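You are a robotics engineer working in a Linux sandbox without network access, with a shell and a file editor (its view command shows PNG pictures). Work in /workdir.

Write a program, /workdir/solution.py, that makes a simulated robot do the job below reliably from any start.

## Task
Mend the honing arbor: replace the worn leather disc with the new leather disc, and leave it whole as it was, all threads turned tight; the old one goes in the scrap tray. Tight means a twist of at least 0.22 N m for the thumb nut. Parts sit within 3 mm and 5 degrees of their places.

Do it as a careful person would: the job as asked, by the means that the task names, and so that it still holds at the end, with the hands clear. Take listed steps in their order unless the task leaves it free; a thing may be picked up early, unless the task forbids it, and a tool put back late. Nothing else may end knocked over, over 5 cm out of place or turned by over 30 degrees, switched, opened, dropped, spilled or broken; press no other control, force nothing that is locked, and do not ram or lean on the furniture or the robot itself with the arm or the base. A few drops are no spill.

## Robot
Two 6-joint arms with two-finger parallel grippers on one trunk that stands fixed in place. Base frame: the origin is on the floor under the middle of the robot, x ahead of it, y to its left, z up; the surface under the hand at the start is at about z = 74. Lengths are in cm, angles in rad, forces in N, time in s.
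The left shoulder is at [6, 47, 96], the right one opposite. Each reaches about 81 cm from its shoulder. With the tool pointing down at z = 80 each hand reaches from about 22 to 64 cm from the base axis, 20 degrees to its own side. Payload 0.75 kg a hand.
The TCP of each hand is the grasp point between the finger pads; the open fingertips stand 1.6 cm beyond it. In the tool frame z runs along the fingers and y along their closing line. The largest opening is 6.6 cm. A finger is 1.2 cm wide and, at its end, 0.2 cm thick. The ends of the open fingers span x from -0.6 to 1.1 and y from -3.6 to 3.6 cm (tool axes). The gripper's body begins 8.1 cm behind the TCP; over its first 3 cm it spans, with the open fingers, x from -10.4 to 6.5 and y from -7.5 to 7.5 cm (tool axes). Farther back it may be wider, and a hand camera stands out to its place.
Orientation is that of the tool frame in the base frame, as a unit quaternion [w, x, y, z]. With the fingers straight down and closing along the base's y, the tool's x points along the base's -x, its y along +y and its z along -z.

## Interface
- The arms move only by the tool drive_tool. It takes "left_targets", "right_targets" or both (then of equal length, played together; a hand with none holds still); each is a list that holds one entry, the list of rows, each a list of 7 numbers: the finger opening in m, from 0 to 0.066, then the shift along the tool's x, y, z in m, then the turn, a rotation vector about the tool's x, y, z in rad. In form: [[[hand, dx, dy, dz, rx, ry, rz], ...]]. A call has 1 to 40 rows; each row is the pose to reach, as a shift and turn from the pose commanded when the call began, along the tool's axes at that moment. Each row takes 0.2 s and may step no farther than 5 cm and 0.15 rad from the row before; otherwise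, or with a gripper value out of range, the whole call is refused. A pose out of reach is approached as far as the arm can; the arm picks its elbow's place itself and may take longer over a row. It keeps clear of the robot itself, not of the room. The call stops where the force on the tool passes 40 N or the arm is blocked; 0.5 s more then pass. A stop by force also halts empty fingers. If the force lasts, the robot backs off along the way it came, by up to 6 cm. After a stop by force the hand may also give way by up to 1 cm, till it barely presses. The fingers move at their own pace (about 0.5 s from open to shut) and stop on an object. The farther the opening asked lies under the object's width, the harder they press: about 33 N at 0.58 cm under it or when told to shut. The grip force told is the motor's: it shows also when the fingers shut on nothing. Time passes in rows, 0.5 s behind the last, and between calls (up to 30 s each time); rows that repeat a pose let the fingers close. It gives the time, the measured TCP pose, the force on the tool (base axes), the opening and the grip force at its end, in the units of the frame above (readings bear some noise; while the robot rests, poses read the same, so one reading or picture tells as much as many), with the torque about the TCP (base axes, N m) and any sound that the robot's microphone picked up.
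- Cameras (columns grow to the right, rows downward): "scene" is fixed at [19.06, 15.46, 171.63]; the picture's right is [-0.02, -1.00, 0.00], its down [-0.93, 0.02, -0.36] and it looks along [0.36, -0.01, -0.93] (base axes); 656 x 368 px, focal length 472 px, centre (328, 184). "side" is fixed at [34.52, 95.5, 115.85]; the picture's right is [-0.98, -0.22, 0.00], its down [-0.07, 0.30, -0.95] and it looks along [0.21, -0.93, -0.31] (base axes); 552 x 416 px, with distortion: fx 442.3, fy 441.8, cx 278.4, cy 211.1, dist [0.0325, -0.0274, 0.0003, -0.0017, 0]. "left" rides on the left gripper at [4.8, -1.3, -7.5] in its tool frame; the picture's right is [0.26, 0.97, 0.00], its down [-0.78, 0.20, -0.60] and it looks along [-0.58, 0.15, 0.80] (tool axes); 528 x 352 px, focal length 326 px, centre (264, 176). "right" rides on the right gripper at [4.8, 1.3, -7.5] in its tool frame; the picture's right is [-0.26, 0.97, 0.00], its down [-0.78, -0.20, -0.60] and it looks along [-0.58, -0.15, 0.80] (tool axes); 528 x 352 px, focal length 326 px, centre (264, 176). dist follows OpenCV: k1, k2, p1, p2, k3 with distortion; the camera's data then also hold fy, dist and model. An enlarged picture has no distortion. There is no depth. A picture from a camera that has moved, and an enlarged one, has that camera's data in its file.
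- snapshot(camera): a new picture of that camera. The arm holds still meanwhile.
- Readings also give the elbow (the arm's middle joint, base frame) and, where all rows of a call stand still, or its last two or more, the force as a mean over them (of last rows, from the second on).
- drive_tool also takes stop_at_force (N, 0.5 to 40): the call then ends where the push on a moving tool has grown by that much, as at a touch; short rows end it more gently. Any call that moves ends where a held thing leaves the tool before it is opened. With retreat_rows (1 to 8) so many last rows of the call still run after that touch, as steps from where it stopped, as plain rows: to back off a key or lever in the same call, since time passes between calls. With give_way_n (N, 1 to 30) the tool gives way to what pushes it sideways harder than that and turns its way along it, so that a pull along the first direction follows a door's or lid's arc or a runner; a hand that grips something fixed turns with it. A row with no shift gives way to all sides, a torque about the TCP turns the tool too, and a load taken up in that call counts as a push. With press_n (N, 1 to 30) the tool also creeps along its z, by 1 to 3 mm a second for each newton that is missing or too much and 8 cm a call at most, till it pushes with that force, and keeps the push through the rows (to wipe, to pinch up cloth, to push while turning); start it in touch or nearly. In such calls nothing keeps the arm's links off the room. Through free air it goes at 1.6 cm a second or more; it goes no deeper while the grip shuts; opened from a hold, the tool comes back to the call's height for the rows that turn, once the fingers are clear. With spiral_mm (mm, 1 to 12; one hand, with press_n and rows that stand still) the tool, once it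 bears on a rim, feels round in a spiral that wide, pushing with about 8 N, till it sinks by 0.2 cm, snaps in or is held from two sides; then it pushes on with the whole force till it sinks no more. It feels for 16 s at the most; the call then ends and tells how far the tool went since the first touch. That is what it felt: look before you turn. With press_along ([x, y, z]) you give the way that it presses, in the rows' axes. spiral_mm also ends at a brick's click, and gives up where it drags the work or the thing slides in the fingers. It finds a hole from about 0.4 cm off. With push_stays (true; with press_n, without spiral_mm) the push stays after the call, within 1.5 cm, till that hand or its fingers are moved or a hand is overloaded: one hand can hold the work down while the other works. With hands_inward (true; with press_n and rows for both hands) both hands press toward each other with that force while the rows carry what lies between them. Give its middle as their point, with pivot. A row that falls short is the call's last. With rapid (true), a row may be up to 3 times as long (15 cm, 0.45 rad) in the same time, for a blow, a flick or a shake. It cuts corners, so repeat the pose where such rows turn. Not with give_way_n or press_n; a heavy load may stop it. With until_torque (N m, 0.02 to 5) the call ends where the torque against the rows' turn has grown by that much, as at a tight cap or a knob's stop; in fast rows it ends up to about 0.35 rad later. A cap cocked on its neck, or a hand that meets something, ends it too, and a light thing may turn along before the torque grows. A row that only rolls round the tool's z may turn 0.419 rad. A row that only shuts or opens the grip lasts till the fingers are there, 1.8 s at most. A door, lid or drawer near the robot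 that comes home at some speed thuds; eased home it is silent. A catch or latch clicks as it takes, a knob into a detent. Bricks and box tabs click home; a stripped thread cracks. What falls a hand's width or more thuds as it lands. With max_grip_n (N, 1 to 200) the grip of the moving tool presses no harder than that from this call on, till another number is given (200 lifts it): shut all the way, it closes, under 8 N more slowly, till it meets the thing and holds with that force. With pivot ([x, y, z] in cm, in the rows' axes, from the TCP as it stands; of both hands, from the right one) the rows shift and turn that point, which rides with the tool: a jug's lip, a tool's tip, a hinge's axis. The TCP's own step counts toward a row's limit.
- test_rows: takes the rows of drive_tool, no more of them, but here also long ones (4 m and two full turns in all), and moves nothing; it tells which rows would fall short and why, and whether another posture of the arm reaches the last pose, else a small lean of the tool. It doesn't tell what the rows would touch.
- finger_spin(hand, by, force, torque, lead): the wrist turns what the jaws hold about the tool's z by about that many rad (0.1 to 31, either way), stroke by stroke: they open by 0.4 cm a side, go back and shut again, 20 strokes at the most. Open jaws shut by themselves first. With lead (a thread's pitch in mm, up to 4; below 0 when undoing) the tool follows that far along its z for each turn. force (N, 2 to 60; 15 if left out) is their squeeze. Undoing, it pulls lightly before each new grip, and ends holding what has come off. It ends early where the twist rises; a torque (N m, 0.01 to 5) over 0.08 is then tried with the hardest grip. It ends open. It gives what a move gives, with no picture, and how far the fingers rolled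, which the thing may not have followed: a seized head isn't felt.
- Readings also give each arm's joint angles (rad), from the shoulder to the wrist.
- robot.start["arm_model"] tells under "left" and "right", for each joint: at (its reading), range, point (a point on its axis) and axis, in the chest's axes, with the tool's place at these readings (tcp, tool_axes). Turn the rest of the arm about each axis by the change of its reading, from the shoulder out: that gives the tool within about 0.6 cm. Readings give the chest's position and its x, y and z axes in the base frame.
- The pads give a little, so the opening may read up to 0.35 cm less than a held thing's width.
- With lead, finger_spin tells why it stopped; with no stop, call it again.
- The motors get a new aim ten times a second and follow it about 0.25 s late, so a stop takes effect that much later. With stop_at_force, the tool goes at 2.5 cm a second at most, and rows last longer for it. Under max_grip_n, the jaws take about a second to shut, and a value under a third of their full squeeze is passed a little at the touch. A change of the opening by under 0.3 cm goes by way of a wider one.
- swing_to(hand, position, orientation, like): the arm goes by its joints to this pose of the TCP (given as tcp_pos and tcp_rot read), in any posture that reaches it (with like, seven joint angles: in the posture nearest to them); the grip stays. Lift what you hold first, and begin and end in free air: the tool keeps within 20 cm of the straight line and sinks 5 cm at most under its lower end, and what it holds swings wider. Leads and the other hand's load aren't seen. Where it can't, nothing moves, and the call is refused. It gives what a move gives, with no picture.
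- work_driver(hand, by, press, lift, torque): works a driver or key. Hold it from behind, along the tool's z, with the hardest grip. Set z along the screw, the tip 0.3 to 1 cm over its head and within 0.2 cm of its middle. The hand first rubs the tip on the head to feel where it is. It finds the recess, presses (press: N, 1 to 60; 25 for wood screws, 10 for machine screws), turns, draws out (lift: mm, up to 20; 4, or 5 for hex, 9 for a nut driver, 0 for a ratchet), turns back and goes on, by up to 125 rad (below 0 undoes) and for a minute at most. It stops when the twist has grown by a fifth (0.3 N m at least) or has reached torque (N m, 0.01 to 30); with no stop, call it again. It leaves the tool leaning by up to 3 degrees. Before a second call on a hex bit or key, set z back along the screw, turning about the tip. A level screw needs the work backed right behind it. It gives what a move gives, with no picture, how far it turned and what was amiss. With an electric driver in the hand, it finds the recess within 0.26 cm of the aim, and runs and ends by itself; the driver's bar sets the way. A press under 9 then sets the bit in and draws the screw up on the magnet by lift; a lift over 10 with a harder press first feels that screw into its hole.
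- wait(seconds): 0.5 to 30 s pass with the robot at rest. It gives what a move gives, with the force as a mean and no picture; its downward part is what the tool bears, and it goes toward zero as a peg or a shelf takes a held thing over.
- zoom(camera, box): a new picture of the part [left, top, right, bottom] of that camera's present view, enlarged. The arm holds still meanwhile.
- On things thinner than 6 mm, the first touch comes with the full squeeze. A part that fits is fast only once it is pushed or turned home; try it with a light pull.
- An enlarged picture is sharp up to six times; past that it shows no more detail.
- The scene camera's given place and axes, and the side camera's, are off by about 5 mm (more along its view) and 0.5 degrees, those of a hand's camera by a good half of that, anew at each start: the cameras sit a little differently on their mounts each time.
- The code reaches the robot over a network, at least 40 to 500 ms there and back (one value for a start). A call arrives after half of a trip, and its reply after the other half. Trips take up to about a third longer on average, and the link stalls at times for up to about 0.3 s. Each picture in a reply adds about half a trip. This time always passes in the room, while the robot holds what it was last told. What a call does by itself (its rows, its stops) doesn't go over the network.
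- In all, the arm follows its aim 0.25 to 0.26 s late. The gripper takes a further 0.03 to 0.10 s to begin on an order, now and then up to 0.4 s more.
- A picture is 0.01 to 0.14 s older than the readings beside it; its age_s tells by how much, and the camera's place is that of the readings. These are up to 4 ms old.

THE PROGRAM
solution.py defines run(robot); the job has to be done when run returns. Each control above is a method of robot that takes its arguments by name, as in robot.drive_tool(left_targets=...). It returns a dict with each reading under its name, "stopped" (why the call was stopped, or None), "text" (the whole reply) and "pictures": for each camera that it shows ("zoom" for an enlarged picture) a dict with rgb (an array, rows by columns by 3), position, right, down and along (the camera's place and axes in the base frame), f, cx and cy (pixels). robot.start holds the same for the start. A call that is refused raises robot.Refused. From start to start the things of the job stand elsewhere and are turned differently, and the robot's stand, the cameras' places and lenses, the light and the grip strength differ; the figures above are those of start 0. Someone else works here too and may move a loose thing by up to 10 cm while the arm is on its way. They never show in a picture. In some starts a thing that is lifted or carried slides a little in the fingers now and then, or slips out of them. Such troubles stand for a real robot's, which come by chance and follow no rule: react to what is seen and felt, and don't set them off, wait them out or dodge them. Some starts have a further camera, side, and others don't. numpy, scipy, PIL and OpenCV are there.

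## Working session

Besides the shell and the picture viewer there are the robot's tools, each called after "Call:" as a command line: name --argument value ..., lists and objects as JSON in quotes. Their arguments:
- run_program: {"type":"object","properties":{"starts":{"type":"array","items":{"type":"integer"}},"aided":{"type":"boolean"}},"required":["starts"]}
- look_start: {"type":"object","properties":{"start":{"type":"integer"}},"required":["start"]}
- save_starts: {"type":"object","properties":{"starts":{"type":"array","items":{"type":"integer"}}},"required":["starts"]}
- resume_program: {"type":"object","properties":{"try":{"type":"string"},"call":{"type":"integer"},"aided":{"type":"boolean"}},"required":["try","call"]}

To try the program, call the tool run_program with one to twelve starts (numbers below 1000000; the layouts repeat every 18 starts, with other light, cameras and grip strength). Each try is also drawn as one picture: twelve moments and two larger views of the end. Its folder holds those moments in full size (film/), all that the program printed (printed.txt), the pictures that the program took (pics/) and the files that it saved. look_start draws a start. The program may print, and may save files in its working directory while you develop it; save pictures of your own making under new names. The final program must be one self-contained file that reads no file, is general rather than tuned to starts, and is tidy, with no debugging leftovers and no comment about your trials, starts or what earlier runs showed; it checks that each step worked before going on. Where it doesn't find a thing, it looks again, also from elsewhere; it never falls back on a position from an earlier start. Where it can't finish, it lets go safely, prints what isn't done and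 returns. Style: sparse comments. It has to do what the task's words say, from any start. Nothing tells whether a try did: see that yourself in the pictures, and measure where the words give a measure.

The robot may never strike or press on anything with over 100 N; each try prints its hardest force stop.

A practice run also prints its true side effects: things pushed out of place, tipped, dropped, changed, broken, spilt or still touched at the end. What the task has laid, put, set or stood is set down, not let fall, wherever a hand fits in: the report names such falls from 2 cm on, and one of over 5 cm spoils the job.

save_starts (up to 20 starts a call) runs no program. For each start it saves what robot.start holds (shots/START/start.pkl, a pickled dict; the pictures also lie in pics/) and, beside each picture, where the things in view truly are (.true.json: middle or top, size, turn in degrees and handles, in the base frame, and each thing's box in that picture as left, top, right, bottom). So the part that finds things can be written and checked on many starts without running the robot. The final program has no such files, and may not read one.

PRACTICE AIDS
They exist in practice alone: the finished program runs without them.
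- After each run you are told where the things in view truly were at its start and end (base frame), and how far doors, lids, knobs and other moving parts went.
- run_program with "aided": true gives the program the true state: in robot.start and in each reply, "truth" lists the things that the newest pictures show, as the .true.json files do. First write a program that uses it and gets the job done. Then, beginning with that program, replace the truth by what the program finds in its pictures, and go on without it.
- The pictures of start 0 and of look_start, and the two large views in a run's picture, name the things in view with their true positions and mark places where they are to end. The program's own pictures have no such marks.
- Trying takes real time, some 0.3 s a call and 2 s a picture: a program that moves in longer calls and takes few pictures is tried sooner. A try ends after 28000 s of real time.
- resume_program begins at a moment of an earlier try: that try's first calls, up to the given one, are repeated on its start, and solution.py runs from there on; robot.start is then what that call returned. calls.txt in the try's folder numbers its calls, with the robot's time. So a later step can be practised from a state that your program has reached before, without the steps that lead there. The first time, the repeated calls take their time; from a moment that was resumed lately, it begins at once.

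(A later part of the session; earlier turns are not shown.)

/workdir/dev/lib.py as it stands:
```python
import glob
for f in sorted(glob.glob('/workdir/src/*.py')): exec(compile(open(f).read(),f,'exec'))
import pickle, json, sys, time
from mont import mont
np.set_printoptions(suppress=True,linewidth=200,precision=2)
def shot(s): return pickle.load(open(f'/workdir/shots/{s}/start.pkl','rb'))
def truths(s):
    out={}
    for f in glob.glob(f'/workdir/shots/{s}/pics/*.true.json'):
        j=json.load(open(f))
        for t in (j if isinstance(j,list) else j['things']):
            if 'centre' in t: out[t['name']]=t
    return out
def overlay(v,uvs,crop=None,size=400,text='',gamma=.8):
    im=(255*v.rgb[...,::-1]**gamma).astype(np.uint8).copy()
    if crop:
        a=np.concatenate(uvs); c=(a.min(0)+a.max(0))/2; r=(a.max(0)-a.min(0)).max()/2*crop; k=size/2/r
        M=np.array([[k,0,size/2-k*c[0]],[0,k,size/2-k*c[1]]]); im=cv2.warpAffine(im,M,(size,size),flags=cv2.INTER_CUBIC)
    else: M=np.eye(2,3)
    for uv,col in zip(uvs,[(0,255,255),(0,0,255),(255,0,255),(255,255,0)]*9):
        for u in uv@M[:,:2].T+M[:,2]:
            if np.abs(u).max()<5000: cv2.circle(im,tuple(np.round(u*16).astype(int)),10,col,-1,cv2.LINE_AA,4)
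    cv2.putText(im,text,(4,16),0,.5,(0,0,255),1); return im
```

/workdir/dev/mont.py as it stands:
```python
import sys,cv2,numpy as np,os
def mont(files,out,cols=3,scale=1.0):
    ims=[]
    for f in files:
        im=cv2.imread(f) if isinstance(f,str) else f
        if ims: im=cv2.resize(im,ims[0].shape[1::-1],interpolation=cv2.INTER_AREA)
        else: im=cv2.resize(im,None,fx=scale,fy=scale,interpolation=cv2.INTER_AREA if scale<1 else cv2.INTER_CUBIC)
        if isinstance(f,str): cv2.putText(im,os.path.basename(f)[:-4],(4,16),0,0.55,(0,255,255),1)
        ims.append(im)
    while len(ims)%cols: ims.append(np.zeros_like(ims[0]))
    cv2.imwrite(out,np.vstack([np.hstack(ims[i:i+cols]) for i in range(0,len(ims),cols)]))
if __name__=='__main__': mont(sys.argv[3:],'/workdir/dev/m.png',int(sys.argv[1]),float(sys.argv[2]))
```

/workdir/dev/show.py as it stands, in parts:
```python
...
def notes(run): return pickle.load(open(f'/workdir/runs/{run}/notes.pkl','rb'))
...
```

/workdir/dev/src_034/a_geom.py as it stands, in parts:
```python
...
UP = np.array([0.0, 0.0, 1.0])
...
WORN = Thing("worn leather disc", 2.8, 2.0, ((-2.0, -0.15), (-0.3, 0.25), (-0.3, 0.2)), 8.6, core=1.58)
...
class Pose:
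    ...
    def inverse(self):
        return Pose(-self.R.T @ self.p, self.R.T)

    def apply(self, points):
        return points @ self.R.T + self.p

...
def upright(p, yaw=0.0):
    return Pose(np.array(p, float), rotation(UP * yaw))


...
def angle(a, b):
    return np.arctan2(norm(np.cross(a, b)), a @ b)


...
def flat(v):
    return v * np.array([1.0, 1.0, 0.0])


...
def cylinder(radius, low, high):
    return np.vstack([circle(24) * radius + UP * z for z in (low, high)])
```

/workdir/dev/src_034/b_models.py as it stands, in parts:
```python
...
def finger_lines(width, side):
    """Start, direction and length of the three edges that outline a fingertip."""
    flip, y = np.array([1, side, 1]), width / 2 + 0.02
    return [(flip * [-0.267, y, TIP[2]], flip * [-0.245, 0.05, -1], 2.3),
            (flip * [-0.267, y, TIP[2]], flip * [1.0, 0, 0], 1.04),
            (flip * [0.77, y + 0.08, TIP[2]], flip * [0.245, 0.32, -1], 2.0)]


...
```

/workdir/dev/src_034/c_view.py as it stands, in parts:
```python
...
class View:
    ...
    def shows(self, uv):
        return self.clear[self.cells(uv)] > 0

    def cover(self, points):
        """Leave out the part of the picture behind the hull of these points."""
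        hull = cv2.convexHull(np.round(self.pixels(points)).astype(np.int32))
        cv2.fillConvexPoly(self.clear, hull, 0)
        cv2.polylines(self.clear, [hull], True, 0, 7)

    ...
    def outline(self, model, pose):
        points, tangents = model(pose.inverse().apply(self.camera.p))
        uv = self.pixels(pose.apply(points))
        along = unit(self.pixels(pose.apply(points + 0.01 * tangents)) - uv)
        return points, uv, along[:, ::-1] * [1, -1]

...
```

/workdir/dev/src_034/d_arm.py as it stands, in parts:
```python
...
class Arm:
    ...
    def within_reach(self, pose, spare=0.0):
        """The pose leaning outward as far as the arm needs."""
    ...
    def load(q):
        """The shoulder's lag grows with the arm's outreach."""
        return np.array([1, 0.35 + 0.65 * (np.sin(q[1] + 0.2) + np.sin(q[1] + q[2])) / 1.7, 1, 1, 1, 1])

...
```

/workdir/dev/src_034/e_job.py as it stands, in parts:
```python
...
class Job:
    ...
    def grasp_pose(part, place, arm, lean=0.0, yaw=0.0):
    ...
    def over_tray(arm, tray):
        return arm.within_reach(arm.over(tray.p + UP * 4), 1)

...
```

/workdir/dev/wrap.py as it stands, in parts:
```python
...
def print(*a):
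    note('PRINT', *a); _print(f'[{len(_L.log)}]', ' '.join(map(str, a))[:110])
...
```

```bash
cd /workdir && sed -n 1000,1480p solution.py
```

```text
        """Inspect a thing where it was last seen; if it is not there, wherever it seems to be."""
        def guesses():
            yield self.places.get(thing)
            for view in self.sights(arm):
                yield self.search(view, thing)

        for guess in guesses():
            seen = guess and inspect(guess)
            if seen:
                self.places[thing] = seen
                return seen
        raise Trouble(f"the {thing.name} is not to be found")

    def survey(self):
        for arm in self.arms:
            arm.view()
            arm.swing(arm.joints_for(self.lookout(arm, 0.8 if arm is self.arm else 0.3), arm.q))
        self.find(ARBOR, self.arm, lambda guess: guess)
        self.arm = self.nearest_arm(ARBOR)
        self.find(ARBOR, self.arm, self.level_on_arbor)
        self.overviews = []
        for bearing in (1.2, 0.85, 0.45):
            self.travel(self.arm, self.lookout(self.arm, bearing))
            self.overviews.append(self.arm.view())
        self.overviews.append(self.scene())
        for thing in (NEW, TRAY):
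            seen = best(self.search(view, thing) for view in self.overviews)
            if seen:
                self.places[thing] = seen
        self.find(ARBOR, self.arm, partial(self.arbor_from_side, height_play=1.5))

    def arbor_view(self, guess, back, aside, height):
        """A picture of the arbor from a place given relative to it."""
        arm = self.arm
        out = arm.outward(guess.p)
        p = guess.p - back * out + aside * arm.side * np.cross(out, UP) + height * UP
        self.travel(arm, Pose(p, self.over_arbor(guess).R))
        return arm.view()

    def level_on_arbor(self, guess):
        for tilt in (0.08, 0.02):
            guess = upright(flat(guess.p) + UP * TABLE)
            view = self.arbor_view(guess, 9, 0, 22)
            seen = view.locate(ARBOR, self.model(ARBOR), guess, 3, tilt)
            if not seen:
                return None
            guess = self.arm.level(view, seen)
        return guess

    def arbor_from_side(self, guess, states=(), height_play=0.01):
        """Of several states of the stack, the one that fits best is adopted."""
        states = states or [(self.stack, self.rise)]
        models, height = [arbor_model(*state) for state in states], self.places[ARBOR].p[2] - self.side_bias[2]
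        for _ in range(3):
            guess = Pose(flat(guess.p) + UP * height, guess.R)
            view = self.arbor_view(guess, -0.3, 8, 19.5)
            fits = [view.locate(ARBOR, model, guess, [1.5, 1.5, height_play], 0.02) for model in models]
            i = np.argmax([view.evidence(model, fit) for model, fit in zip(models, fits)])
            if not fits[i]:
                return None
            moved, guess = norm(flat(fits[i].p - guess.p)), righted(fits[i])
            if moved < 1 and guess.score > 0.68:
                self.stack, self.rise = states[i]
                return guess.shifted(self.side_bias)

    def arbor_from_above(self, guess):
        seen = self.arbor_view(guess, 0.5, 0, 18.7).locate(ARBOR, self.model(ARBOR), guess, 0.7, 0.02)
        return seen and righted(seen)

    def over_arbor(self, arbor, spare=0.3):
        return self.arm.within_reach(self.arm.over(arbor.p + UP * 18), spare)

    def is_on_spindle(self, part):
        """Look whether the part is the top one on the spindle, and how far above its seat."""
        below = [other for other in self.stack if other.seat < part.seat]
        if part is NUT:
            rises = [self.rise] + [rise for rise in np.linspace(0, THREAD, 4) if abs(rise - self.rise) > 0.25]
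        else:
            rises = [0.0, SPINDLE_STEP - part.seat]
        if self.arm.opening < OPEN:
            self.arm.grip(OPEN)
        states = [(below + [part], rise) for rise in rises] + [(below, 0.0)]
        self.find(ARBOR, self.arm, partial(self.arbor_from_side, states=states))
        return part in self.stack

    # -- Handling

    @staticmethod
    def grasp_pose(part, place, arm, lean=0.0, yaw=0.0):
        grip = part.grip
        if is_tipped(place):
            middle, place, grip = place.apply(UP * part.middle), part.flipped(place), FLANGE.grip
            if is_tipped(place):
                yaw += wrap(heading(place.axis) - heading(middle - arm.shoulder) - yaw, np.pi)
                R = arm.over(middle, lean, yaw).R
                return Pose(middle - R @ (TIP - 0.6 * UP), R)
        R = arm.over(place.p, lean, yaw, place.axis).R
        tips = place.apply(UP * (grip - TIP[2] + 0.5 * abs(np.sin(lean))))
        return Pose(tips - R @ TIP + 0.3 * (R[:, 2] + place.axis), R)

    def arbor_lean(self, spare=0.3):
        return angle(self.over_arbor(self.places[ARBOR], spare).axis, -UP)

    def grasps(self, arm, part, place, wanted_lean):
        """The cost of each hand, lean and yaw that gets at the part. Leaning rights a part that is tipped."""
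        leans = wanted_lean + np.array([0, 0.15, 0.3, 0.45, 0.6, -0.2, -0.4, -0.6])
        if is_tipped(place):
            leans = self.MOST_LEAN * np.array([1, 0.8, 0.5, 0, -0.5, -0.8, -1])
        costs = {}
        for hand, lean, yaw in product(self.arms, leans[leans < 0.75], np.arange(-2.5, 2.6, 0.5)):
            tool = self.grasp_pose(part, place, hand, lean, yaw)
            nearest, _, lowest = tool.apply(HAND[:-2]).min(axis=0)
            gap = min(self.clearance(tool), self.clearance(self.backed_off(tool, 5)),
                      lowest - TABLE, nearest - TRUNK, self.room(tool, part) + 0.7)
            strain = hand.strain(tool)
            if gap < 0.3 or strain > 1:
                continue
            if is_tipped(place):
                amiss = 6 * angle(part.facing(place, -tool.axis).axis, -tool.axis) + 0.5 * lean
            else:
                amiss = 1.6 * abs(lean - wanted_lean) ** 0.5
            costs[hand, lean, yaw] = (amiss + 0.5 * abs(yaw) + 8 * strain + 5 * max(2 - gap, 0)
                                      + 5 * self.doubt(tool) + 10 * (hand is not arm))
        return costs

    @staticmethod
    def close_on(arm, part, place):
        arm.squeeze(part)
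        arm.part, arm.hold = part, part.facing(arm.pose.inverse() @ place, -UP)
        arm.hold.p[1] -= arm.hold.apply(UP * part.height / 2)[1]

    def pick_up(self, arm, part, wanted_lean):
        """Lift a part that lies loose, with the other hand if this one does not get at it; gives the hand."""
        choice = None

        def inspect(guess):
            nonlocal choice
            for loyalty in (0, 0, 3, 8, 20):
                costs = self.grasps(arm, part, guess, wanted_lean)
                if not costs:
                    return None
                choice = min(costs, key=lambda each: costs[each] - loyalty * (each == choice))
                seen = self.close_look(choice[0], part, guess, self.grasp_pose(part, guess, *choice))
                if not seen or (norm(part.spot(seen) - part.spot(guess)) < 1
                                and angle(part.facing(seen, guess.axis).axis, guess.axis) < 0.1):
                    return seen
                guess = seen

        place = self.find(part, arm, inspect)
        if place.score < 0.85:
            del self.places[part]  # a doubtful sighting gets one try
        hand, grasp = choice[0], self.grasp_pose(part, place, *choice)
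        hand.move(grasp.shifted(2.2 * (-grasp.axis if is_tipped(place) else place.axis)), grasp, speed=4)
        hand.trim(grasp.apply(TIP), across=0.2, height=0.2)
        if not hand.view().locate(part, part_model(part), place, 0.4, 0.1):
            raise Trouble(f"the {part.name} is not between the fingers")
        self.close_on(hand, part, place)
        hand.move(hand.pose.shifted(UP * 3), speed=8)
        hand.view()
        return hand

    def close_look(self, arm, part, guess, grasp):
        self.travel(arm, self.backed_off(grasp, 5))
        if arm.opening < OPEN:
            arm.grip(OPEN)
        view = arm.view()
        seen = self.recognise(view, part, guess)
        if seen and not arm.levelled and angle(seen.axis, UP) < 0.15:
            seen = arm.level(view, seen)
        return righted(seen, part.height) if seen and angle(seen.axis, UP) < 0.08 else seen

    def fetch(self, arm, part, wanted_lean=0.0):
        """Get a part into this hand, right side up; on the way it may have to be set down."""
        for _ in range(6):
            hand = self.pick_up(arm, part, wanted_lean)
            if hand is arm and not is_tipped(hand.held):
                return
            self.park(hand)
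        raise Trouble(f"the {part.name} does not come to lie flat and in reach")

    def holding_at(self, arm, p):
        """The tool's pose that has the held part resting at p, as upright as the hand can hold it."""
        R = arm.over(p).R
        R = aligning(R @ arm.hold.axis, UP, self.MOST_LEAN) @ R
        yaw = np.clip(6 * (0.25 - arm.posture(Pose(p - R @ arm.hold.p, R)).droop), 0, 1.5)
        R = rotation(UP * yaw * arm.side) @ R
        R = arm.within_reach(Pose(p - R @ arm.hold.p, R)).R
        return arm.part.resting(p, R @ arm.hold.R) @ arm.hold.inverse()

    def let_go(self, arm):
        self.places[arm.part], arm.part = arm.held if is_tipped(arm.held) else righted(arm.held, 0), None
        arm.grip(OPEN)

    def set_down(self, arm, p):
        part, down = arm.part, self.holding_at(arm, p)
        arm.move(down.shifted(UP), down.shifted(UP * -0.5), speed=4)
        if arm.position[2] > down.p[2] + 1.6:
            raise Trouble(f"something is in the way of the {part.name}")
        self.let_go(arm)
        clear = arm.pose.shifted(UP * 4)
        arm.move(clear, self.backed_off(clear, 1), speed=10)
        self.places[part] = self.recognise(arm.view(), part, self.places[part]) or self.places[part]

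    def free_spots(self, arm):
        """Places for the held part, the best first. A part for the other hand goes where both reach it."""
        goal = np.array([34, 24 * arm.side * (arm is self.arm and arm.part is not WORN), TABLE])
        spots = table_grid(1.5)
        distance = norm(flat(spots - arm.shoulder))
        spots = spots[(spots[:, 0] > 25) & (norm(flat(spots)) > 30) & (distance > 28) & (distance < 58)]
        for thing, place in self.places.items():
            if thing is not arm.part and thing not in self.stack:
                spots = spots[norm(spots - thing.spot(place)) > thing.radius + 5.5]

        def cost(spot):
            tool, patch = self.holding_at(arm, spot), spot + np.vstack([circle(16) * 5.5, circle(8) * 3])
            bare = np.any([view.bare(patch) for view in self.overviews], axis=0)
            return (norm(spot - goal) + 2 * max(31 - spot[0], 0) + 50 * (not bare.all()) - 50 * bare.mean()
                    + 60 * self.doubt(tool) + 50 * max(4 - self.clearance(tool), 2 - self.room(tool, arm.part), 0)
                    + 50 * angle((tool @ arm.hold).axis, UP) + 20 * arm.strain(tool))

        return sorted(spots, key=cost)

    def park(self, arm):
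        """Set the held part down on a free piece of the table."""
        taken = []
        for spot in self.free_spots(arm)[:100]:
            if all(norm(spot - other) > 6 for other in taken):
                self.travel(arm, self.holding_at(arm, spot + UP * 5))
                view, points = arm.view(), spot + np.vstack([circle(24) * r for r in (2, 3.5, 5)])
                if view.bare(points).sum() >= view.shows(view.pixels(points)).sum() - 3:
                    return self.set_down(arm, spot)
                taken.append(spot)
        raise Trouble(f"there is no free place for the {arm.part.name}")

    # -- At the spindle

    def reach_round(self, part):
        """Bring the open fingers round the top part; gives its pose, and the hand's place at its seat."""
        arm = self.arm
        from_side = self.places[ARBOR].p - self.side_bias
        arbor = self.find(ARBOR, arm, self.arbor_from_above)
        if norm(arbor.p - from_side) < 0.7:
            self.side_bias = arbor.p - from_side
        seat = arbor @ upright(UP * part.seat)
        home = self.grasp_pose(part, seat, arm, self.arbor_lean())
        if part is NUT:
            R = arm.within_reach(arm.over(seat.p + UP * 3), 0.15).R
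            home, arm.opening = Pose(seat.p + UP * 1.1 - R[:, 2] * (part.grip - 1.1), R), 4.8
        grasp = home.shifted(UP * self.rise)
        arm.move(grasp.shifted(UP * (part.height + 0.3)), grasp, speed=4)
        arm.trim(grasp.apply(TIP), across=0.1)
        return seat.shifted(UP * self.rise), home.p

    def take_off(self, part):
        arm = self.arm
        if arm.part is None:
            if not self.is_on_spindle(part):
                self.fetch(arm, part)
            elif part is NUT:
                self.unscrew()
            else:
                self.close_on(arm, part, self.reach_round(part)[0])
        self.lift_off(part)
        self.park(arm)

    def lift_off(self, part):
        """Draw the held part up off the spindle; if the arbor comes along, go back down and let go."""
        arm, arbor, start = self.arm, self.places[ARBOR], self.arm.pose
        below = [other for other in self.stack if other is not part]
        to_top = arbor.apply(UP * SPINDLE_TOP) - arm.held.p
        if norm(to_top[:2]) < 1.5 and to_top[2] > -0.8:
            arm.move(start.shifted(UP * (to_top[2] + 1.7)), speed=4)
            view, model = arm.view(), arbor_model(below, 0.0)
            seen = best(view.locate(ARBOR, model, arbor.shifted(UP * z), [0.7, 0.7, 2], 0.03) for z in (0, 1))
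            if arm.held.p[2] < (seen or arbor).p[2] + SPINDLE_TOP:
                arm.move(start, speed=4)
                self.let_go(arm)
                raise Trouble(f"the {part.name} does not come off the spindle")
        self.stack, self.rise = below, 0.0

    def wind_back(self, angle, station):
        self.arm.roll_to(angle, opening=4.8)
        self.arm.trim(station + UP * 0.85 * self.rise, np.zeros(3), across=0.15, height=0.25)

    def turn_nut(self, angle, step=0.41, **options):
        """Roll the wrist to that angle with the nut in the fingers; true if the twist ended it."""
        arm, before = self.arm, self.arm.roll
        stopped = arm.roll_to(angle, step, **options)
        self.rise = np.clip(self.rise + LEAD * (before - arm.roll), 0, THREAD)
        if stopped and "torque" not in stopped:
            if arm.empty:
                arm.move(arm.pose.shifted(UP * 3), speed=4)
            arm.grip(OPEN)
            raise Trouble(f"turning the nut {stopped}")
        return bool(stopped)

    def unscrew(self):
        """Undo the nut stroke by stroke, a little past the end of its thread, and keep it in the fingers."""
        arm = self.arm
        place, station = self.reach_round(NUT)
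        loose = place.shifted(UP * (THREAD - self.rise))
        arm.squeeze(NUT)
        while self.rise + LEAD * (arm.roll - 1) < THREAD:
            self.turn_nut(-self.STROKE)
            self.wind_back(self.STROKE, station)
            arm.squeeze(NUT)
        self.turn_nut(0)
        arm.part, arm.hold = NUT, arm.pose.inverse() @ loose

    def holds_well(self):
        """Whether the part is deep enough in the fingers, and at an angle at which it can go on the spindle."""
        arm = self.arm
        top = arm.hold.apply(UP * arm.part.height)
        tool = self.holding_at(arm, self.places[ARBOR].apply(UP * SPINDLE_TOP))
        return (top[2] < TIP[2] - 0.6 and abs(top[0] - TIP[0]) < 0.8
                and angle(tool.axis, -UP) < 0.35 and angle((tool @ arm.hold).axis, UP) < 0.06)

    def put_on(self, part):
        arm, place = self.arm, self.places.get(part)
        if arm.part or not place or norm(flat(place.p - self.places[ARBOR].p)) > 5 or not self.is_on_spindle(part):
            self.bring_to_spindle(part)
        elif part is NUT or not self.rise:
            return
        else:
            self.close_on(arm, part, self.reach_round(part)[0])
        if part is NUT:
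            self.rise = THREAD
        else:
            self.slide_down(self.places[ARBOR].p[2] + part.seat)
        self.let_go(arm)
        if not self.is_on_spindle(part) or (part is not NUT and self.rise):
            raise Trouble(f"the {part.name} is not in its place")

    def bring_to_spindle(self, part):
        # Small moves are unsure near full stretch; leaning the hand keeps the elbow bent.
        arm, lean = self.arm, np.clip(0.22, self.arbor_lean(), self.arbor_lean(2.8))
        if arm.part is None:
            self.fetch(arm, part, lean)
        for _ in range(4):
            if self.holds_well():
                arbor = self.find(ARBOR, arm, self.arbor_from_side)
                if self.holds_well() and self.thread_on(arbor.apply(UP * SPINDLE_TOP) + 0.12 * arm.outward(arbor.p)):
                    return
            self.park(arm)
            self.fetch(arm, part, lean)
        raise Trouble(f"the {part.name} does not stay put in the fingers")

    def slide_down(self, seat):
        """Lower the held part to that height; it may catch on the step under the thread."""
        arm, step = self.arm, self.places[ARBOR].p[2] + SPINDLE_STEP
        for turn in range(6):
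            arm.move(arm.pose.shifted(UP * (step - 1.2 - arm.held.p[2])), speed=3)
            if arm.held.p[2] < step - 0.5:
                break
            arm.wiggle(0.6 * rotation(UP * 1.2 * turn)[:, 0])
        if seat + 0.3 < arm.held.p[2] < step - 0.5:
            arm.move(arm.pose.shifted(UP * (seat - 0.3 - arm.held.p[2])), speed=3)

    def dip(self, aim, below):
        """Lower the held part at the aim, till it rests or is below that height; gives where it got to."""
        arm = self.arm
        for _ in range(3):
            hover = self.holding_at(arm, aim + UP * 0.6)
            if angle(hover.axis, arm.pose.axis) > 0.08:
                arm.move(hover, speed=3)
            lever, hold = arm.leverage(arm.hold.p)[:, 1], arm.hold
            arm.trim(aim + 0.5 * lever / lever[2], hold.p, across=0.04, height=0.2)
            arm.view()
            if not self.holds_well():
                return None
            if norm(arm.hold.p - hold.p) < 0.06:
                break
        reached = []
        for push in (0.35, 0.75):
            arm.rise(below - push - arm.held.p[2], free=False)
            reached.append(arm.held.p)
            if arm.held.p[2] < below:
                break
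        return min(reached, key=lambda p: p[2])

    def thread_on(self, top):
        """Get the held part's bore over the spindle's tip; false if the part needs a new grip first."""
        arm = self.arm
        arm.move(self.holding_at(arm, top + UP * 2), self.holding_at(arm, top + UP * 0.6), speed=6)
        sunk = top[2] - 0.65
        if arm.part is NUT:
            # The nut sinks only a little, so first feel the height at which it rests on the tip.
            reached = self.dip(top + 0.55 * flat(arm.pose.R[:, 1]), sunk)
            if reached is None:
                return False
            top = top + UP * np.clip(reached[2] - top[2], -0.12, 0.08)
            sunk = top[2] - 0.34
            arm.rise(0.6)
        offsets = np.vstack([np.zeros(3)] + [circle(6 * i) * 0.08 * i for i in range(1, 8)])
        odds = 1 / (1 + (norm(offsets) / 0.2) ** 2) ** 2
        for _ in range(16):
            reached = self.dip(top + offsets[odds.argmax()], sunk)
            if reached is None or reached[2] < sunk:
                return reached is not None
            odds[odds.argmax()] *= 0.7
            odds *= 1 - 0.9 * np.exp(-(norm(flat(top + offsets - reached)) / 0.16) ** 4)
            arm.rise(0.6)
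        raise Trouble(f"the {arm.part.name} does not go over the spindle")

    def tighten(self):
        arm = self.arm
        if NUT not in self.stack:
            self.put_on(NUT)
        _, station = self.reach_round(NUT)
        tight = False
        for _ in range(10):
            arm.squeeze(NUT)
            free_run = min(arm.roll + self.rise / LEAD - 2, self.STROKE)
            bears = free_run > arm.roll and self.turn_nut(free_run, until_torque=0.15)
            if not bears and free_run < self.STROKE:
                bears = self.turn_nut(self.STROKE, 0.15, until_torque=0.15)
            if bears:
                if arm.roll > self.STROKE - 0.8:
                    self.wind_back(0, station)
                    arm.squeeze(NUT)
                tight = self.snug()
                if tight:
                    break
            self.wind_back(-self.STROKE, station)
        if not self.is_on_spindle(NUT) or not tight or self.rise > 0.25:
            raise Trouble("the thumb nut is not down and tight")

    def snug(self):
        """Turn on in small steps till the twist passes the one asked for, with a margin for the wrist's friction."""
        arm = self.arm
        for _ in range(16):
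            self.turn_nut(arm.roll_sense * arm.aim[5] + 0.05)
            if arm.twist > TIGHT + 0.18:
                break
        return arm.twist > TIGHT + 0.08

    # -- The scrap

    @staticmethod
    def over_tray(arm, tray):
        return arm.within_reach(arm.over(tray.p + UP * 4), 1)

    def tray_from_above(self, arm, guess):
        for _ in range(3):
            guess = Pose(flat(guess.p) + UP * TABLE, guess.R)
            pose = self.over_tray(arm, guess) @ upright([4, -2 * arm.side, -6.5])
            self.travel(arm, Pose(flat(pose.p) + UP * (TABLE + 10.5), pose.R))
            view, offsets = arm.view(), np.vstack([np.zeros(3), circle(6) * 2.5, circle(12) * 5])
            seen = best(view.locate(TRAY, tray_model, guess.shifted(by), [1.5, 1.5, 0.15], 0.015) for by in offsets)
            if not seen:
                return None
            moved, guess = norm(seen.p - guess.p), righted(seen, TRAY.height)
            if moved < 1 and guess.score > 0.7:
                return guess

    def scrap(self):
        if TRAY not in self.places:
            self.find(TRAY, self.other(self.arm), lambda guess: guess)
        arm = self.nearest_arm(TRAY)
        if arm.part is None:
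            self.fetch(arm, WORN, min(angle(self.over_tray(arm, self.places[TRAY]).axis, -UP), 0.6))
        tray = self.find(TRAY, arm, partial(self.tray_from_above, arm))
        floor = flat(tray.p) + UP * (TABLE + 0.4)
        arm.move(self.holding_at(arm, floor + UP * 6))
        self.set_down(arm, floor)
        tray = self.find(TRAY, arm, partial(self.tray_from_above, arm))
        disc = arm.view().locate(WORN, part_model(WORN), tray.shifted(UP * 0.4), 3, 0.05)
        if not disc or np.any(np.abs(tray.inverse().apply(disc.p)) > [5.5, 4, 2]):
            raise Trouble("the worn disc is not seen in the tray")


def run(robot):
    Job(robot).mend()
```

View /workdir/runs/035_start2018/film.png

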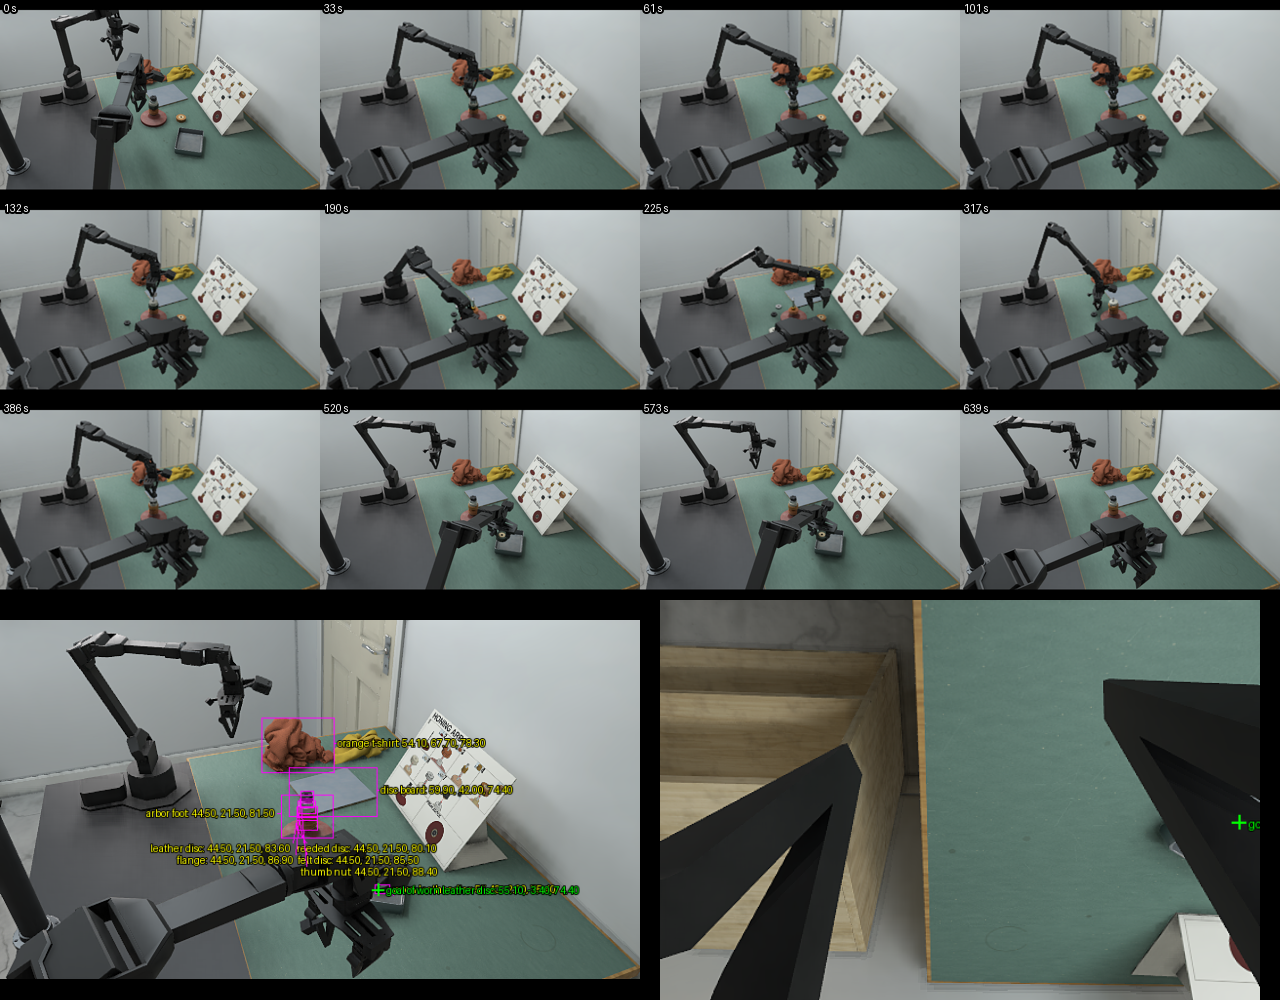

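```bash
cd /workdir; ls runs/035_start2018 runs/035_start2018/pics | head -150 | tr '\n' ' '; echo; cat runs/035_start2018/printed.txt; cat dev/calls.py; cat dev/raw.py; head -5 runs/035_start2018/calls.txt | cut -c1-300
```

```text
runs/035_start2018: calls.txt film film.png pics printed.txt solution.py  runs/035_start2018/pics: 000_left.json 000_left.png 000_right.json 000_right.png 000_scene.json 000_scene.png 000_side.json 000_side.png 001_left.json 001_left.png 003_right.json 003_right.png 005_left.json 005_left.png 008_left.json 008_left.png 010_left.json 010_left.png 013_left.json 013_left.png 015_left.json 015_left.png 018_left.json 018_left.png 019_scene.json 019_scene.png 022_left.json 022_left.png 024_left.json 024_left.png 027_left.json 027_left.png 064_left.json 064_left.png 067_left.json 067_left.png 072_left.json 072_left.png 074_left.json 074_left.png 077_left.json 077_left.png 082_left.json 082_left.png 084_left.json 084_left.png 089_left.json 089_left.png 092_left.json 092_left.png 094_left.json 094_left.png 099_left.json 099_left.png 101_left.json 101_left.png 106_left.json 106_left.png 108_left.json 108_left.png 111_left.json 111_left.png 115_left.json 115_left.png 118_left.json 118_left.png 122_left.json 122_left.png 123_left.json 123_left.png 124_scene.json 124_scene.png 126_left.json 126_left.png 128_left.json 128_left.png 131_left.json 131_left.png 132_scene.json 132_scene.png 134_left.json 134_left.png 136_left.json 136_left.png 138_left.json 138_left.png 141_left.json 141_left.png 147_left.json 147_left.png 151_left.json 151_left.png 153_left.json 153_left.png 162_left.json 162_left.png 169_left.json 169_left.png 171_left.json 171_left.png 173_left.json 173_left.png 176_left.json 176_left.png 179_left.json 179_left.png 186_left.json 186_left.png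 195_left.json 195_left.png 197_left.json 197_left.png 200_left.json 200_left.png 203_left.json 203_left.png 205_left.json 205_left.png 209_left.json 209_left.png 215_left.json 215_left.png 217_left.json 217_left.png 218_left.json 218_left.png 219_scene.json 219_scene.png 221_left.json 221_left.png 223_left.json 223_left.png 225_left.json 225_left.png 228_left.json 228_left.png 231_left.json 231_left.png 240_left.json 240_left.png 252_left.json 
Trouble: the scrap tray is not to be found
import pickle,numpy as np,sys
np.set_printoptions(suppress=True,precision=3,linewidth=200)
s,log=pickle.load(open(f'/workdir/runs/{sys.argv[1]}/log.pkl','rb')); h=sys.argv[4] if len(sys.argv)>4 else 'left'
for i in range(int(sys.argv[2]),int(sys.argv[3])+1):
    n,k,r=log[i-1]
    if h+'_tcp_pos' in r:
        rows=k.get(h+'_targets',[[[0]*7]])[0]
        o=f"{i} {n[:2]} n{len(rows)} o{rows[-1][0]*100:.1f} {r[h+'_tcp_pos']} F{r[h+'_wrist_force']} Mz{r[h+'_moment'][2]} w{r[h+'_gripper_width']} q{[round(x*1000) for x in np.array(r[h+'_joint angles'])[[0,1,3,4,5]]]} r{r[h+'_joint angles'][6]:.1f} {'STOP' if r['stopped'] else ''}"
    else: o=f"{i} pic "+' '.join(f"{t['name'][:5]}{t['centre']} y{t['yaw']:.0f} t{t['tilt']}" for t in r.get('truth',[]) if t['name'] in('thumb nut','arbor foot'))
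    print(o.replace(',',''))
# raw.py RUN name ...
from lib import *
def load(run,name):
    f=glob.glob(f'/workdir/runs/{run}/pics/{int(name):03d}_*.png')[0]
    j=json.load(open(f[:-4]+'.json'))
    return f,j
if __name__=='__main__':
    ims=[]
    for n in sys.argv[2:]:
        f,j=load(sys.argv[1],n); im=cv2.resize(cv2.imread(f),(528,352)); cv2.putText(im,n,(4,16),0,.5,(0,0,255),1); ims.append(im)
    mont(ims,'/workdir/dev/m.png',min(len(ims),3),1 if len(ims)<7 else .8)
1 0.2 s snapshot
2 2.0 s swing_to
3 2.2 s snapshot
4 4.6 s swing_to
5 4.8 s snapshot
```

```bash
cd /workdir/dev; ls ../runs/035_start2018/pics | grep png | tail -42 | tr '\n' ' '; python3 raw.py 035_start2018 $(ls ../runs/035_start2018/pics | grep png | tail -36 | head -12 | cut -c1-3)
```

```text
256_left.png 259_left.png 297_left.png 300_right.png 302_right.png 306_right.png 309_right.png 311_right.png 313_right.png 314_right.png 315_scene.png 317_right.png 319_right.png 321_right.png 323_right.png 324_scene.png 326_right.png 328_right.png 330_right.png 332_right.png 333_scene.png 335_right.png 337_right.png 339_right.png 341_right.png 342_right.png 343_scene.png 345_right.png 347_right.png 349_right.png 351_right.png 352_scene.png 354_right.png 356_right.png 358_right.png 360_right.png 361_scene.png 363_right.png 365_right.png 370_right.png 372_right.png 373_right.png 
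```

View /workdir/dev/m.png

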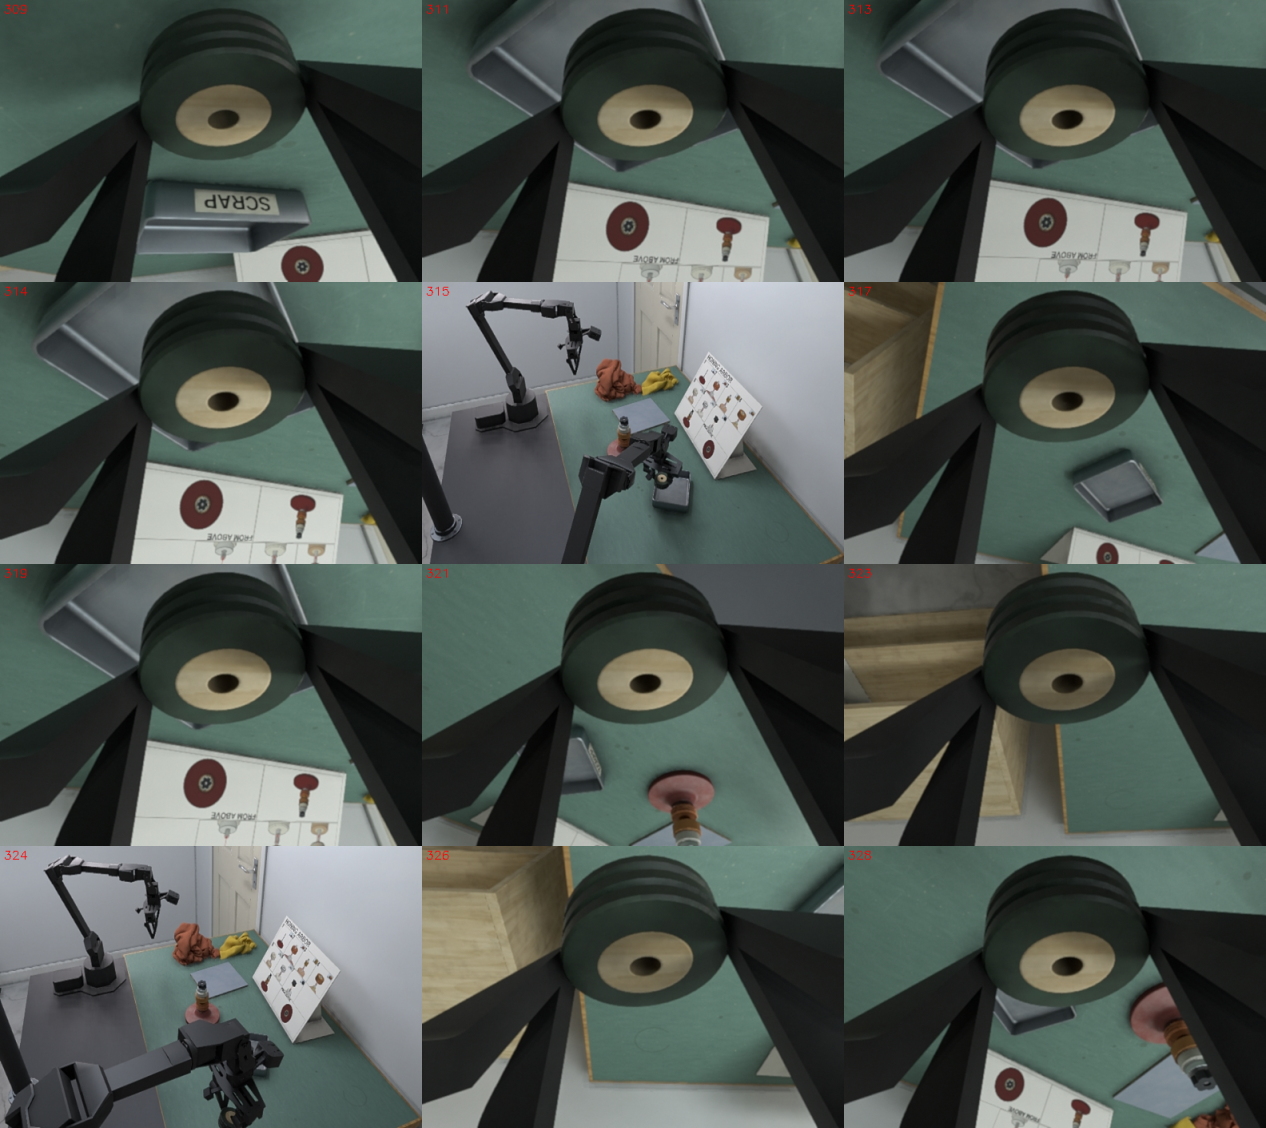

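```bash
cd /workdir/dev; sed -n 1,60p lib.py; cat pp.py | head -40; cat wrap.py | head -120
```

```text
import glob
for f in sorted(glob.glob('/workdir/src/*.py')): exec(compile(open(f).read(),f,'exec'))
import pickle, json, sys, time
from mont import mont
np.set_printoptions(suppress=True,linewidth=200,precision=2)
def shot(s): return pickle.load(open(f'/workdir/shots/{s}/start.pkl','rb'))
def truths(s):
    out={}
    for f in glob.glob(f'/workdir/shots/{s}/pics/*.true.json'):
        j=json.load(open(f))
        for t in (j if isinstance(j,list) else j['things']):
            if 'centre' in t: out[t['name']]=t
    return out
def overlay(v,uvs,crop=None,size=400,text='',gamma=.8):
    im=(255*v.rgb[...,::-1]**gamma).astype(np.uint8).copy()
    if crop:
        a=np.concatenate(uvs); c=(a.min(0)+a.max(0))/2; r=(a.max(0)-a.min(0)).max()/2*crop; k=size/2/r
        M=np.array([[k,0,size/2-k*c[0]],[0,k,size/2-k*c[1]]]); im=cv2.warpAffine(im,M,(size,size),flags=cv2.INTER_CUBIC)
    else: M=np.eye(2,3)
    for uv,col in zip(uvs,[(0,255,255),(0,0,255),(255,0,255),(255,255,0)]*9):
        for u in uv@M[:,:2].T+M[:,2]:
            if np.abs(u).max()<5000: cv2.circle(im,tuple(np.round(u*16).astype(int)),10,col,-1,cv2.LINE_AA,4)
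    cv2.putText(im,text,(4,16),0,.5,(0,0,255),1); return im
# usage: pp.py RUN:N[:crop] ...
from show import *
ims=[]
for a in sys.argv[1:]:
    run,i=a.split(':')[:2]; i=int(i); run=run.replace('_','_start'); P,_=pics(run); i=min(k for k in P if k>=i); ns=[n for n in notes(run) if n['n']==i and len(n['uv'])]
    v=View(dict(P[i],rgb=cv2.imread(P[i]['file'])[...,::-1]))
    ims.append(overlay(v,[n['uv'] for n in ns],None,300,f'{run[9:]}:{i} '+' '.join(f"{n['thing'][:3]} {n['score']*n['ok']:.2f}" for n in ns)))
mont(ims,'/workdir/dev/m.png',min(len(ims),3 if len(ims)!=4 else 2),1 if len(ims)<7 else .8)


import pickle as _pickle, time as _time, traceback as _tb
class _Log:
    def __init__(s, robot):
        s._r = robot; s.start = robot.start; s.Refused = robot.Refused; s.log = []; s.truth = {}; s.notes = []; s.t = 0; s.quiet = False; s.lines = []; s._upd(robot.start)
    def _upd(s, r):
        for t in r.get('truth', []):
            if 'centre' in t: s.truth[t['name']] = t
        s.t = r.get('time', s.t)
    def __getattr__(s, name):
        def call(**k):
            if s.t > _LIMIT: raise SystemError('time limit')
            r = getattr(s._r, name)(**k); s._upd(r); s.log.append((name, k, dict(r, pictures={c: {a: b for a, b in p.items() if a != 'rgb'} for c, p in r['pictures'].items()})))
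            if r['stopped']: note('STOP', name, r['stopped'])
            snd = [l for l in r['text'].split('\n') if 'sound' in l.lower() or 'microph' in l.lower()]
            if snd: note('SOUND', snd)
            return r
        return call
_L = None; _LIMIT = 1600
def note(*a):
    _L.lines.append(f'[{len(_L.log)} {_L.t:.0f}s] ' + ' '.join(f'{x:.3f}' if isinstance(x, float) else str(x) for x in a))
_print = print
def print(*a):
    note('PRINT', *a); _print(f'[{len(_L.log)}]', ' '.join(map(str, a))[:110])
_NAMES = {'arbor': 'arbor foot', 'new leather disc': 'leather disc'}
def tr(*things):
    names = [_NAMES.get(t.name, t.name) for t in things]
    _L.lines[-1] += ' | true ' + ' '.join(f"{_L.truth[n]['centre']} y{_L.truth[n]['yaw']:.0f} t{_L.truth[n]['tilt']}" for n in names if n in _L.truth)
def ps(p): return p and f'{np.round(p.p,2)} tilt {np.round(np.degrees(p.axis[:2]),1)} s {p.score:.2f}'
def _hook(cls, name, after=None, before=None):
    f = getattr(cls, name)
    def g(self, *a, **k):
        if before: before(self, *a, **k)
        r = f(self, *a, **k)
        if after: after(self, r, *a, **k)
        return r
    setattr(cls, name, g)
def _seen(tag):
    def f(v, r, thing, model, *a):
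        if tag == 'search':
            if len(a) > 1: return
            a = ()
        if tag == 'recognise': model, a = part_model(thing), (model,)
        elif _L.quiet: return
        pose = r or (a[0] if a else None)
        if not pose: _L.notes.append(dict(kind=tag, n=v.n, thing=thing.name, ok=False, score=0, uv=[], cam=(v.camera.p, v.camera.R), clear=np.packbits(v.clear)))
        else:
            uv = v.outline(model, pose)[1]
            _L.notes.append(dict(kind=tag, n=v.n, thing=thing.name, ok=bool(r), p=pose.p, R=pose.R, score=pose.score, uv=uv[v.shows(uv)].astype(np.float32),
                                 cam=(v.camera.p, v.camera.R), clear=np.packbits(v.clear), guess=a and (a[0].p, a[0].R, *a[1:]), stack=[t.name for t in _L.job.stack]))
        note(tag, thing.name, ps(r), *(['mid', np.round(r.apply(UP * (SPINDLE_TOP if thing is ARBOR else thing.height / 2)), 2)] if r else [])); tr(thing)
    return f
_hook(View, '__init__', lambda v, r, p: setattr(v, 'n', len(_L.log)))
def _quiet(on):
    def f(*a, **k): _L.quiet = on
    return f
_hook(View, 'recognise', _quiet(False), _quiet(True)); _hook(View, 'recognise', _seen('recognise'))
_hook(Job, 'dip', lambda j, r, aim, below: (note('dip', r is not None and r - aim, 'aim', aim - j.places[ARBOR].p, 'hold', j.arm.hold.p), tr(j.arm.part, ARBOR)))
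_hook(Job, 'slide_down', lambda j, r, seat: note('seat', j.arm.held.p[2] - seat))
_hook(Arm, 'wiggle', lambda s, r, shift: note('  wiggle', s.held.p))
_hook(Job, 'turn_nut', lambda j, r, *a, **k: note('  turn', r, j.arm.roll, 'rise', j.rise, 'twist', j.arm.twist, 'w', j.arm.width))
_hook(Job, 'is_on_spindle', lambda j, r, part: note('on_spindle', part.name, r, j.rise))
_hook(View, 'locate', _seen('locate')); _hook(View, 'search', _seen('search'))
_hook(Job, '__init__', lambda j, r, robot: setattr(_L, 'job', j))
_hook(Arm, 'move', lambda s, r, *p, **k: note('  move', s.name[0], np.round(p[-1].p, 1), 'err', np.round(s.position - p[-1].p, 2), 'lean', round(np.degrees(angle(s.pose.axis, -UP))), 'q', s.q[3:]))
def _nb(s, step, free=True): s._q0 = s.q.copy()
_hook(Arm, 'nudge', lambda s, r, step, free=True: note('  nudge', np.round(step[[1,3,4]] * 1000, 1), 'got', np.round((s.q - s._q0)[:5] * 1000, 1), 'lags', np.round(s.lags[:, [1,3,4]].T.ravel() * 1000)), _nb)
_hook(Arm, 'trim', lambda s, r, goal, point=TIP, **k: note('  trim', np.round(s.pose.apply(point) - goal, 2)))
_hook(Arm, 'grip', lambda s, r, o, **k: note('  grip', float(o), s.width))
_hook(Arm, 'level', lambda s, r, *a: note('  skew', np.degrees(rotation_vector(s.skew)), 'mount', s.mount.p - s.given_mount.p, s.mount.score))
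_hook(Job, 'grasps', lambda s, r, *a: note('  grasps', len(r), *[f'{k[0].name[0]}({k[1]:.2f} {k[2]:.1f}){r[k]:.1f}' for k in sorted(r, key=r.get)[:2]]))
for _n in ('survey', 'take_off', 'put_on', 'tighten', 'scrap', 'withdraw', 'park', 'pick_up', 'set_down', 'thread_on'):
    _hook(Job, _n, None, lambda s, *a, _n=_n: note('==', _n, *[x.name for x in a if hasattr(x, 'name')]))
_run = run
def run(robot):
    global _L
    _L = _Log(robot); t0 = _time.time(); np.set_printoptions(suppress=True, precision=2, linewidth=200)
    try: _run(_L)
    except Exception: note(_tb.format_exc()); _print(_tb.format_exc()[-300:])
    finally:
        _pickle.dump((robot.start, _L.log), open('log.pkl', 'wb')); _pickle.dump(_L.notes, open('notes.pkl', 'wb'))
        open('notes.txt', 'w').write('\n'.join(' '.join(l.split()).replace('[ ', '[') if '\n' not in l else l for l in _L.lines) + '\n')
        _print('real', round(_time.time() - t0), 'cpu', round(_time.process_time()), 'sim', _L.t)
```

```bash
cd /workdir/dev; cat > t70.py <<'E'
from lib import *
class R:
    Refused=Exception
    def __init__(s): s.start=shot(108)
r=R(); arm=Arm(r,'right')
def mask(tool,lean):
    v=View(r.start['pictures']['right']); v.tool=tool; v.camera=tool@arm.mount
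    for side in (-1,1):
        lines=finger_lines(5.4,side)[::2]
        v.cover(tool.apply(np.array([a+s*w for a,w,_ in lines for s in (0,7)])))
    place=upright([35,0,74]); hold=Job.grasp_pose(WORN,place,arm,lean).inverse()@place
    v.cover((tool@hold).apply(cylinder(2.8,0,2))); return v
cands=[(4,2,-6.5,10.5),(4,6,-6.5,10.5),(4,9,-6.5,10.5),(0,2,-6.5,10.5),(0,6,-6.5,10.5),(2,8,-6.5,14),(4,10,-6.5,14),(8,2,-6.5,10.5),(12,0,-6.5,10.5),(14,0,-6.5,10.5),(16,0,-6.5,12),(16,2,-6.5,12),(16,4,-6.5,12),(14,4,-6.5,10.5),(4,-6,-6.5,10.5),(0,-6,-6.5,10.5),(-3,0,-6.5,10.5)]
for x,y,z,h in cands:
    out=[]
    for p in ([47,-8],[50,-16],[55,-3.4],[49,-1],[56,-14]):
        row=[]
        for yaw in np.radians([-130,-120,-105,-90,-75,-60,-50]):
            tray=upright([*p,74],yaw); o=Job.over_tray(arm,tray); lean=min(angle(o.axis,-UP),.6)
            pose=o@upright([x,y,z]); pose=arm.within_reach(Pose(flat(pose.p)+UP*(74+h),pose.R))
            v=mask(pose,lean); row.append(v.shows(v.outline(tray_model,tray)[1]).mean())
        out.append((min(row),max(row)))
    print((x,y,h),' '.join(f'{a:.2f}-{b:.2f}' for a,b in out))
E
python3 t70.py
cat > t71.py <<'E'
from lib import *
for d in sorted(glob.glob('/workdir/runs/03[0-4]*')+glob.glob('/workdir/runs/02[0-49]*')):
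    try: N=pickle.load(open(d+'/notes.pkl','rb'))
    except: continue
    by={}
    for n in N:
        if n['thing']=='scrap tray' and n['kind']=='locate':
            k=(n['score']*n['ok'],len(n['uv']))
            by[n['n']]=max(by.get(n['n'],(0,0)),k)
    print(d[14:],' '.join(f'{a:.2f}/{b}' for a,b in by.values()),end=' | ')
E
python3 t71.py
```

```text
022_start111 0.86/57 0.96/69 | 022_start112 0.91/55 1.00/51 0.89/72 | 022_start113 0.86/57 0.97/59 0.97/77 | 022_start114 0.92/62 0.94/53 0.89/71 | 022_start116 0.89/58 0.93/53 0.90/71 | 022_start117 0.87/58 0.87/77 | 022_start119 0.99/51 0.86/71 | 022_start120 0.80/47 0.88/50 0.86/73 | 022_start124 0.75/56 0.84/72 | 022_start125 0.83/57 0.68/74 | 022_start137 0.00/45 0.00/48 0.00/42 0.90/48 0.94/47 0.86/70 | 022_start140 0.84/55 0.91/57 0.97/69 | 023_start146  | 023_start147  | 023_start149 0.89/56 0.98/51 1.00/71 | 023_start153 0.58/34 0.96/56 0.88/75 | 023_start154 0.96/53 0.98/48 0.97/67 | 023_start155 0.00/36 0.94/47 0.86/70 | 023_start158 0.94/48 0.96/50 0.86/70 | 023_start159  | 024_start211 0.93/55 0.86/70 | 024_start212 0.82/51 0.94/54 0.84/70 | 024_start217 0.68/48 0.70/55 0.65/68 | 024_start220 0.94/48 0.89/71 | 024_start221 0.94/54 0.95/58 0.98/75 | 024_start232 0.95/57 1.00/54 0.94/72 | 024_start234 0.96/51 0.92/47 0.75/69 | 024_start241 0.98/54 0.98/53 0.92/71 | 024_start242 0.95/58 0.96/51 0.97/67 | 024_start246 0.66/50 0.60/81 0.96/74 | 024_start251 0.95/58 0.98/56 0.93/75 | 024_start254 0.92/51 0.88/76 | 030_start1017 0.82/46 0.85/55 0.85/75 | 030_start1019 0.68/38 0.98/54 0.95/73 | 030_start213 0.97/49 0.88/74 | 030_start323 0.84/57 0.92/76 | 030_start335 0.00/50 0.92/48 0.94/67 | 030_start346 0.92/49 1.00/53 0.96/73 | 030_start357 0.54/30 0.90/45 0.93/72 | 030_start366 0.80/42 0.78/40 0.84/81 | 034_start1017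 1.00/50 0.90/57 0.86/76 | 034_start323 0.88/54 0.93/77 | 034_start333 0.88/52 0.95/57 0.92/76 | 034_start335 0.00/43 0.80/43 0.92/45 0.94/70 | 034_start351 0.88/49 0.98/50 0.89/73 | 034_start353 0.00/50 0.90/46 0.93/70 | 034_start357 0.00/54 0.91/48 0.95/73 | 034_start371 0.88/45 0.93/73 | Traceback (most recent call last):
  File "/workdir/dev/t70.py", line 5, in <module>
    r=R(); arm=Arm(r,'right')
  File "/workdir/dev/t70.py", line 4, in __init__
    def __init__(s): s.start=shot(108)
                             ~~~~^^^^^
  File "/workdir/dev/lib.py", line 6, in shot
    def shot(s): return pickle.load(open(f'/workdir/shots/{s}/start.pkl','rb'))
                                    ~~~~^^^^^^^^^^^^^^^^^^^^^^^^^^^^^^^^^^^^^^
FileNotFoundError: [Errno 2] No such file or directory: '/workdir/shots/108/start.pkl'
```

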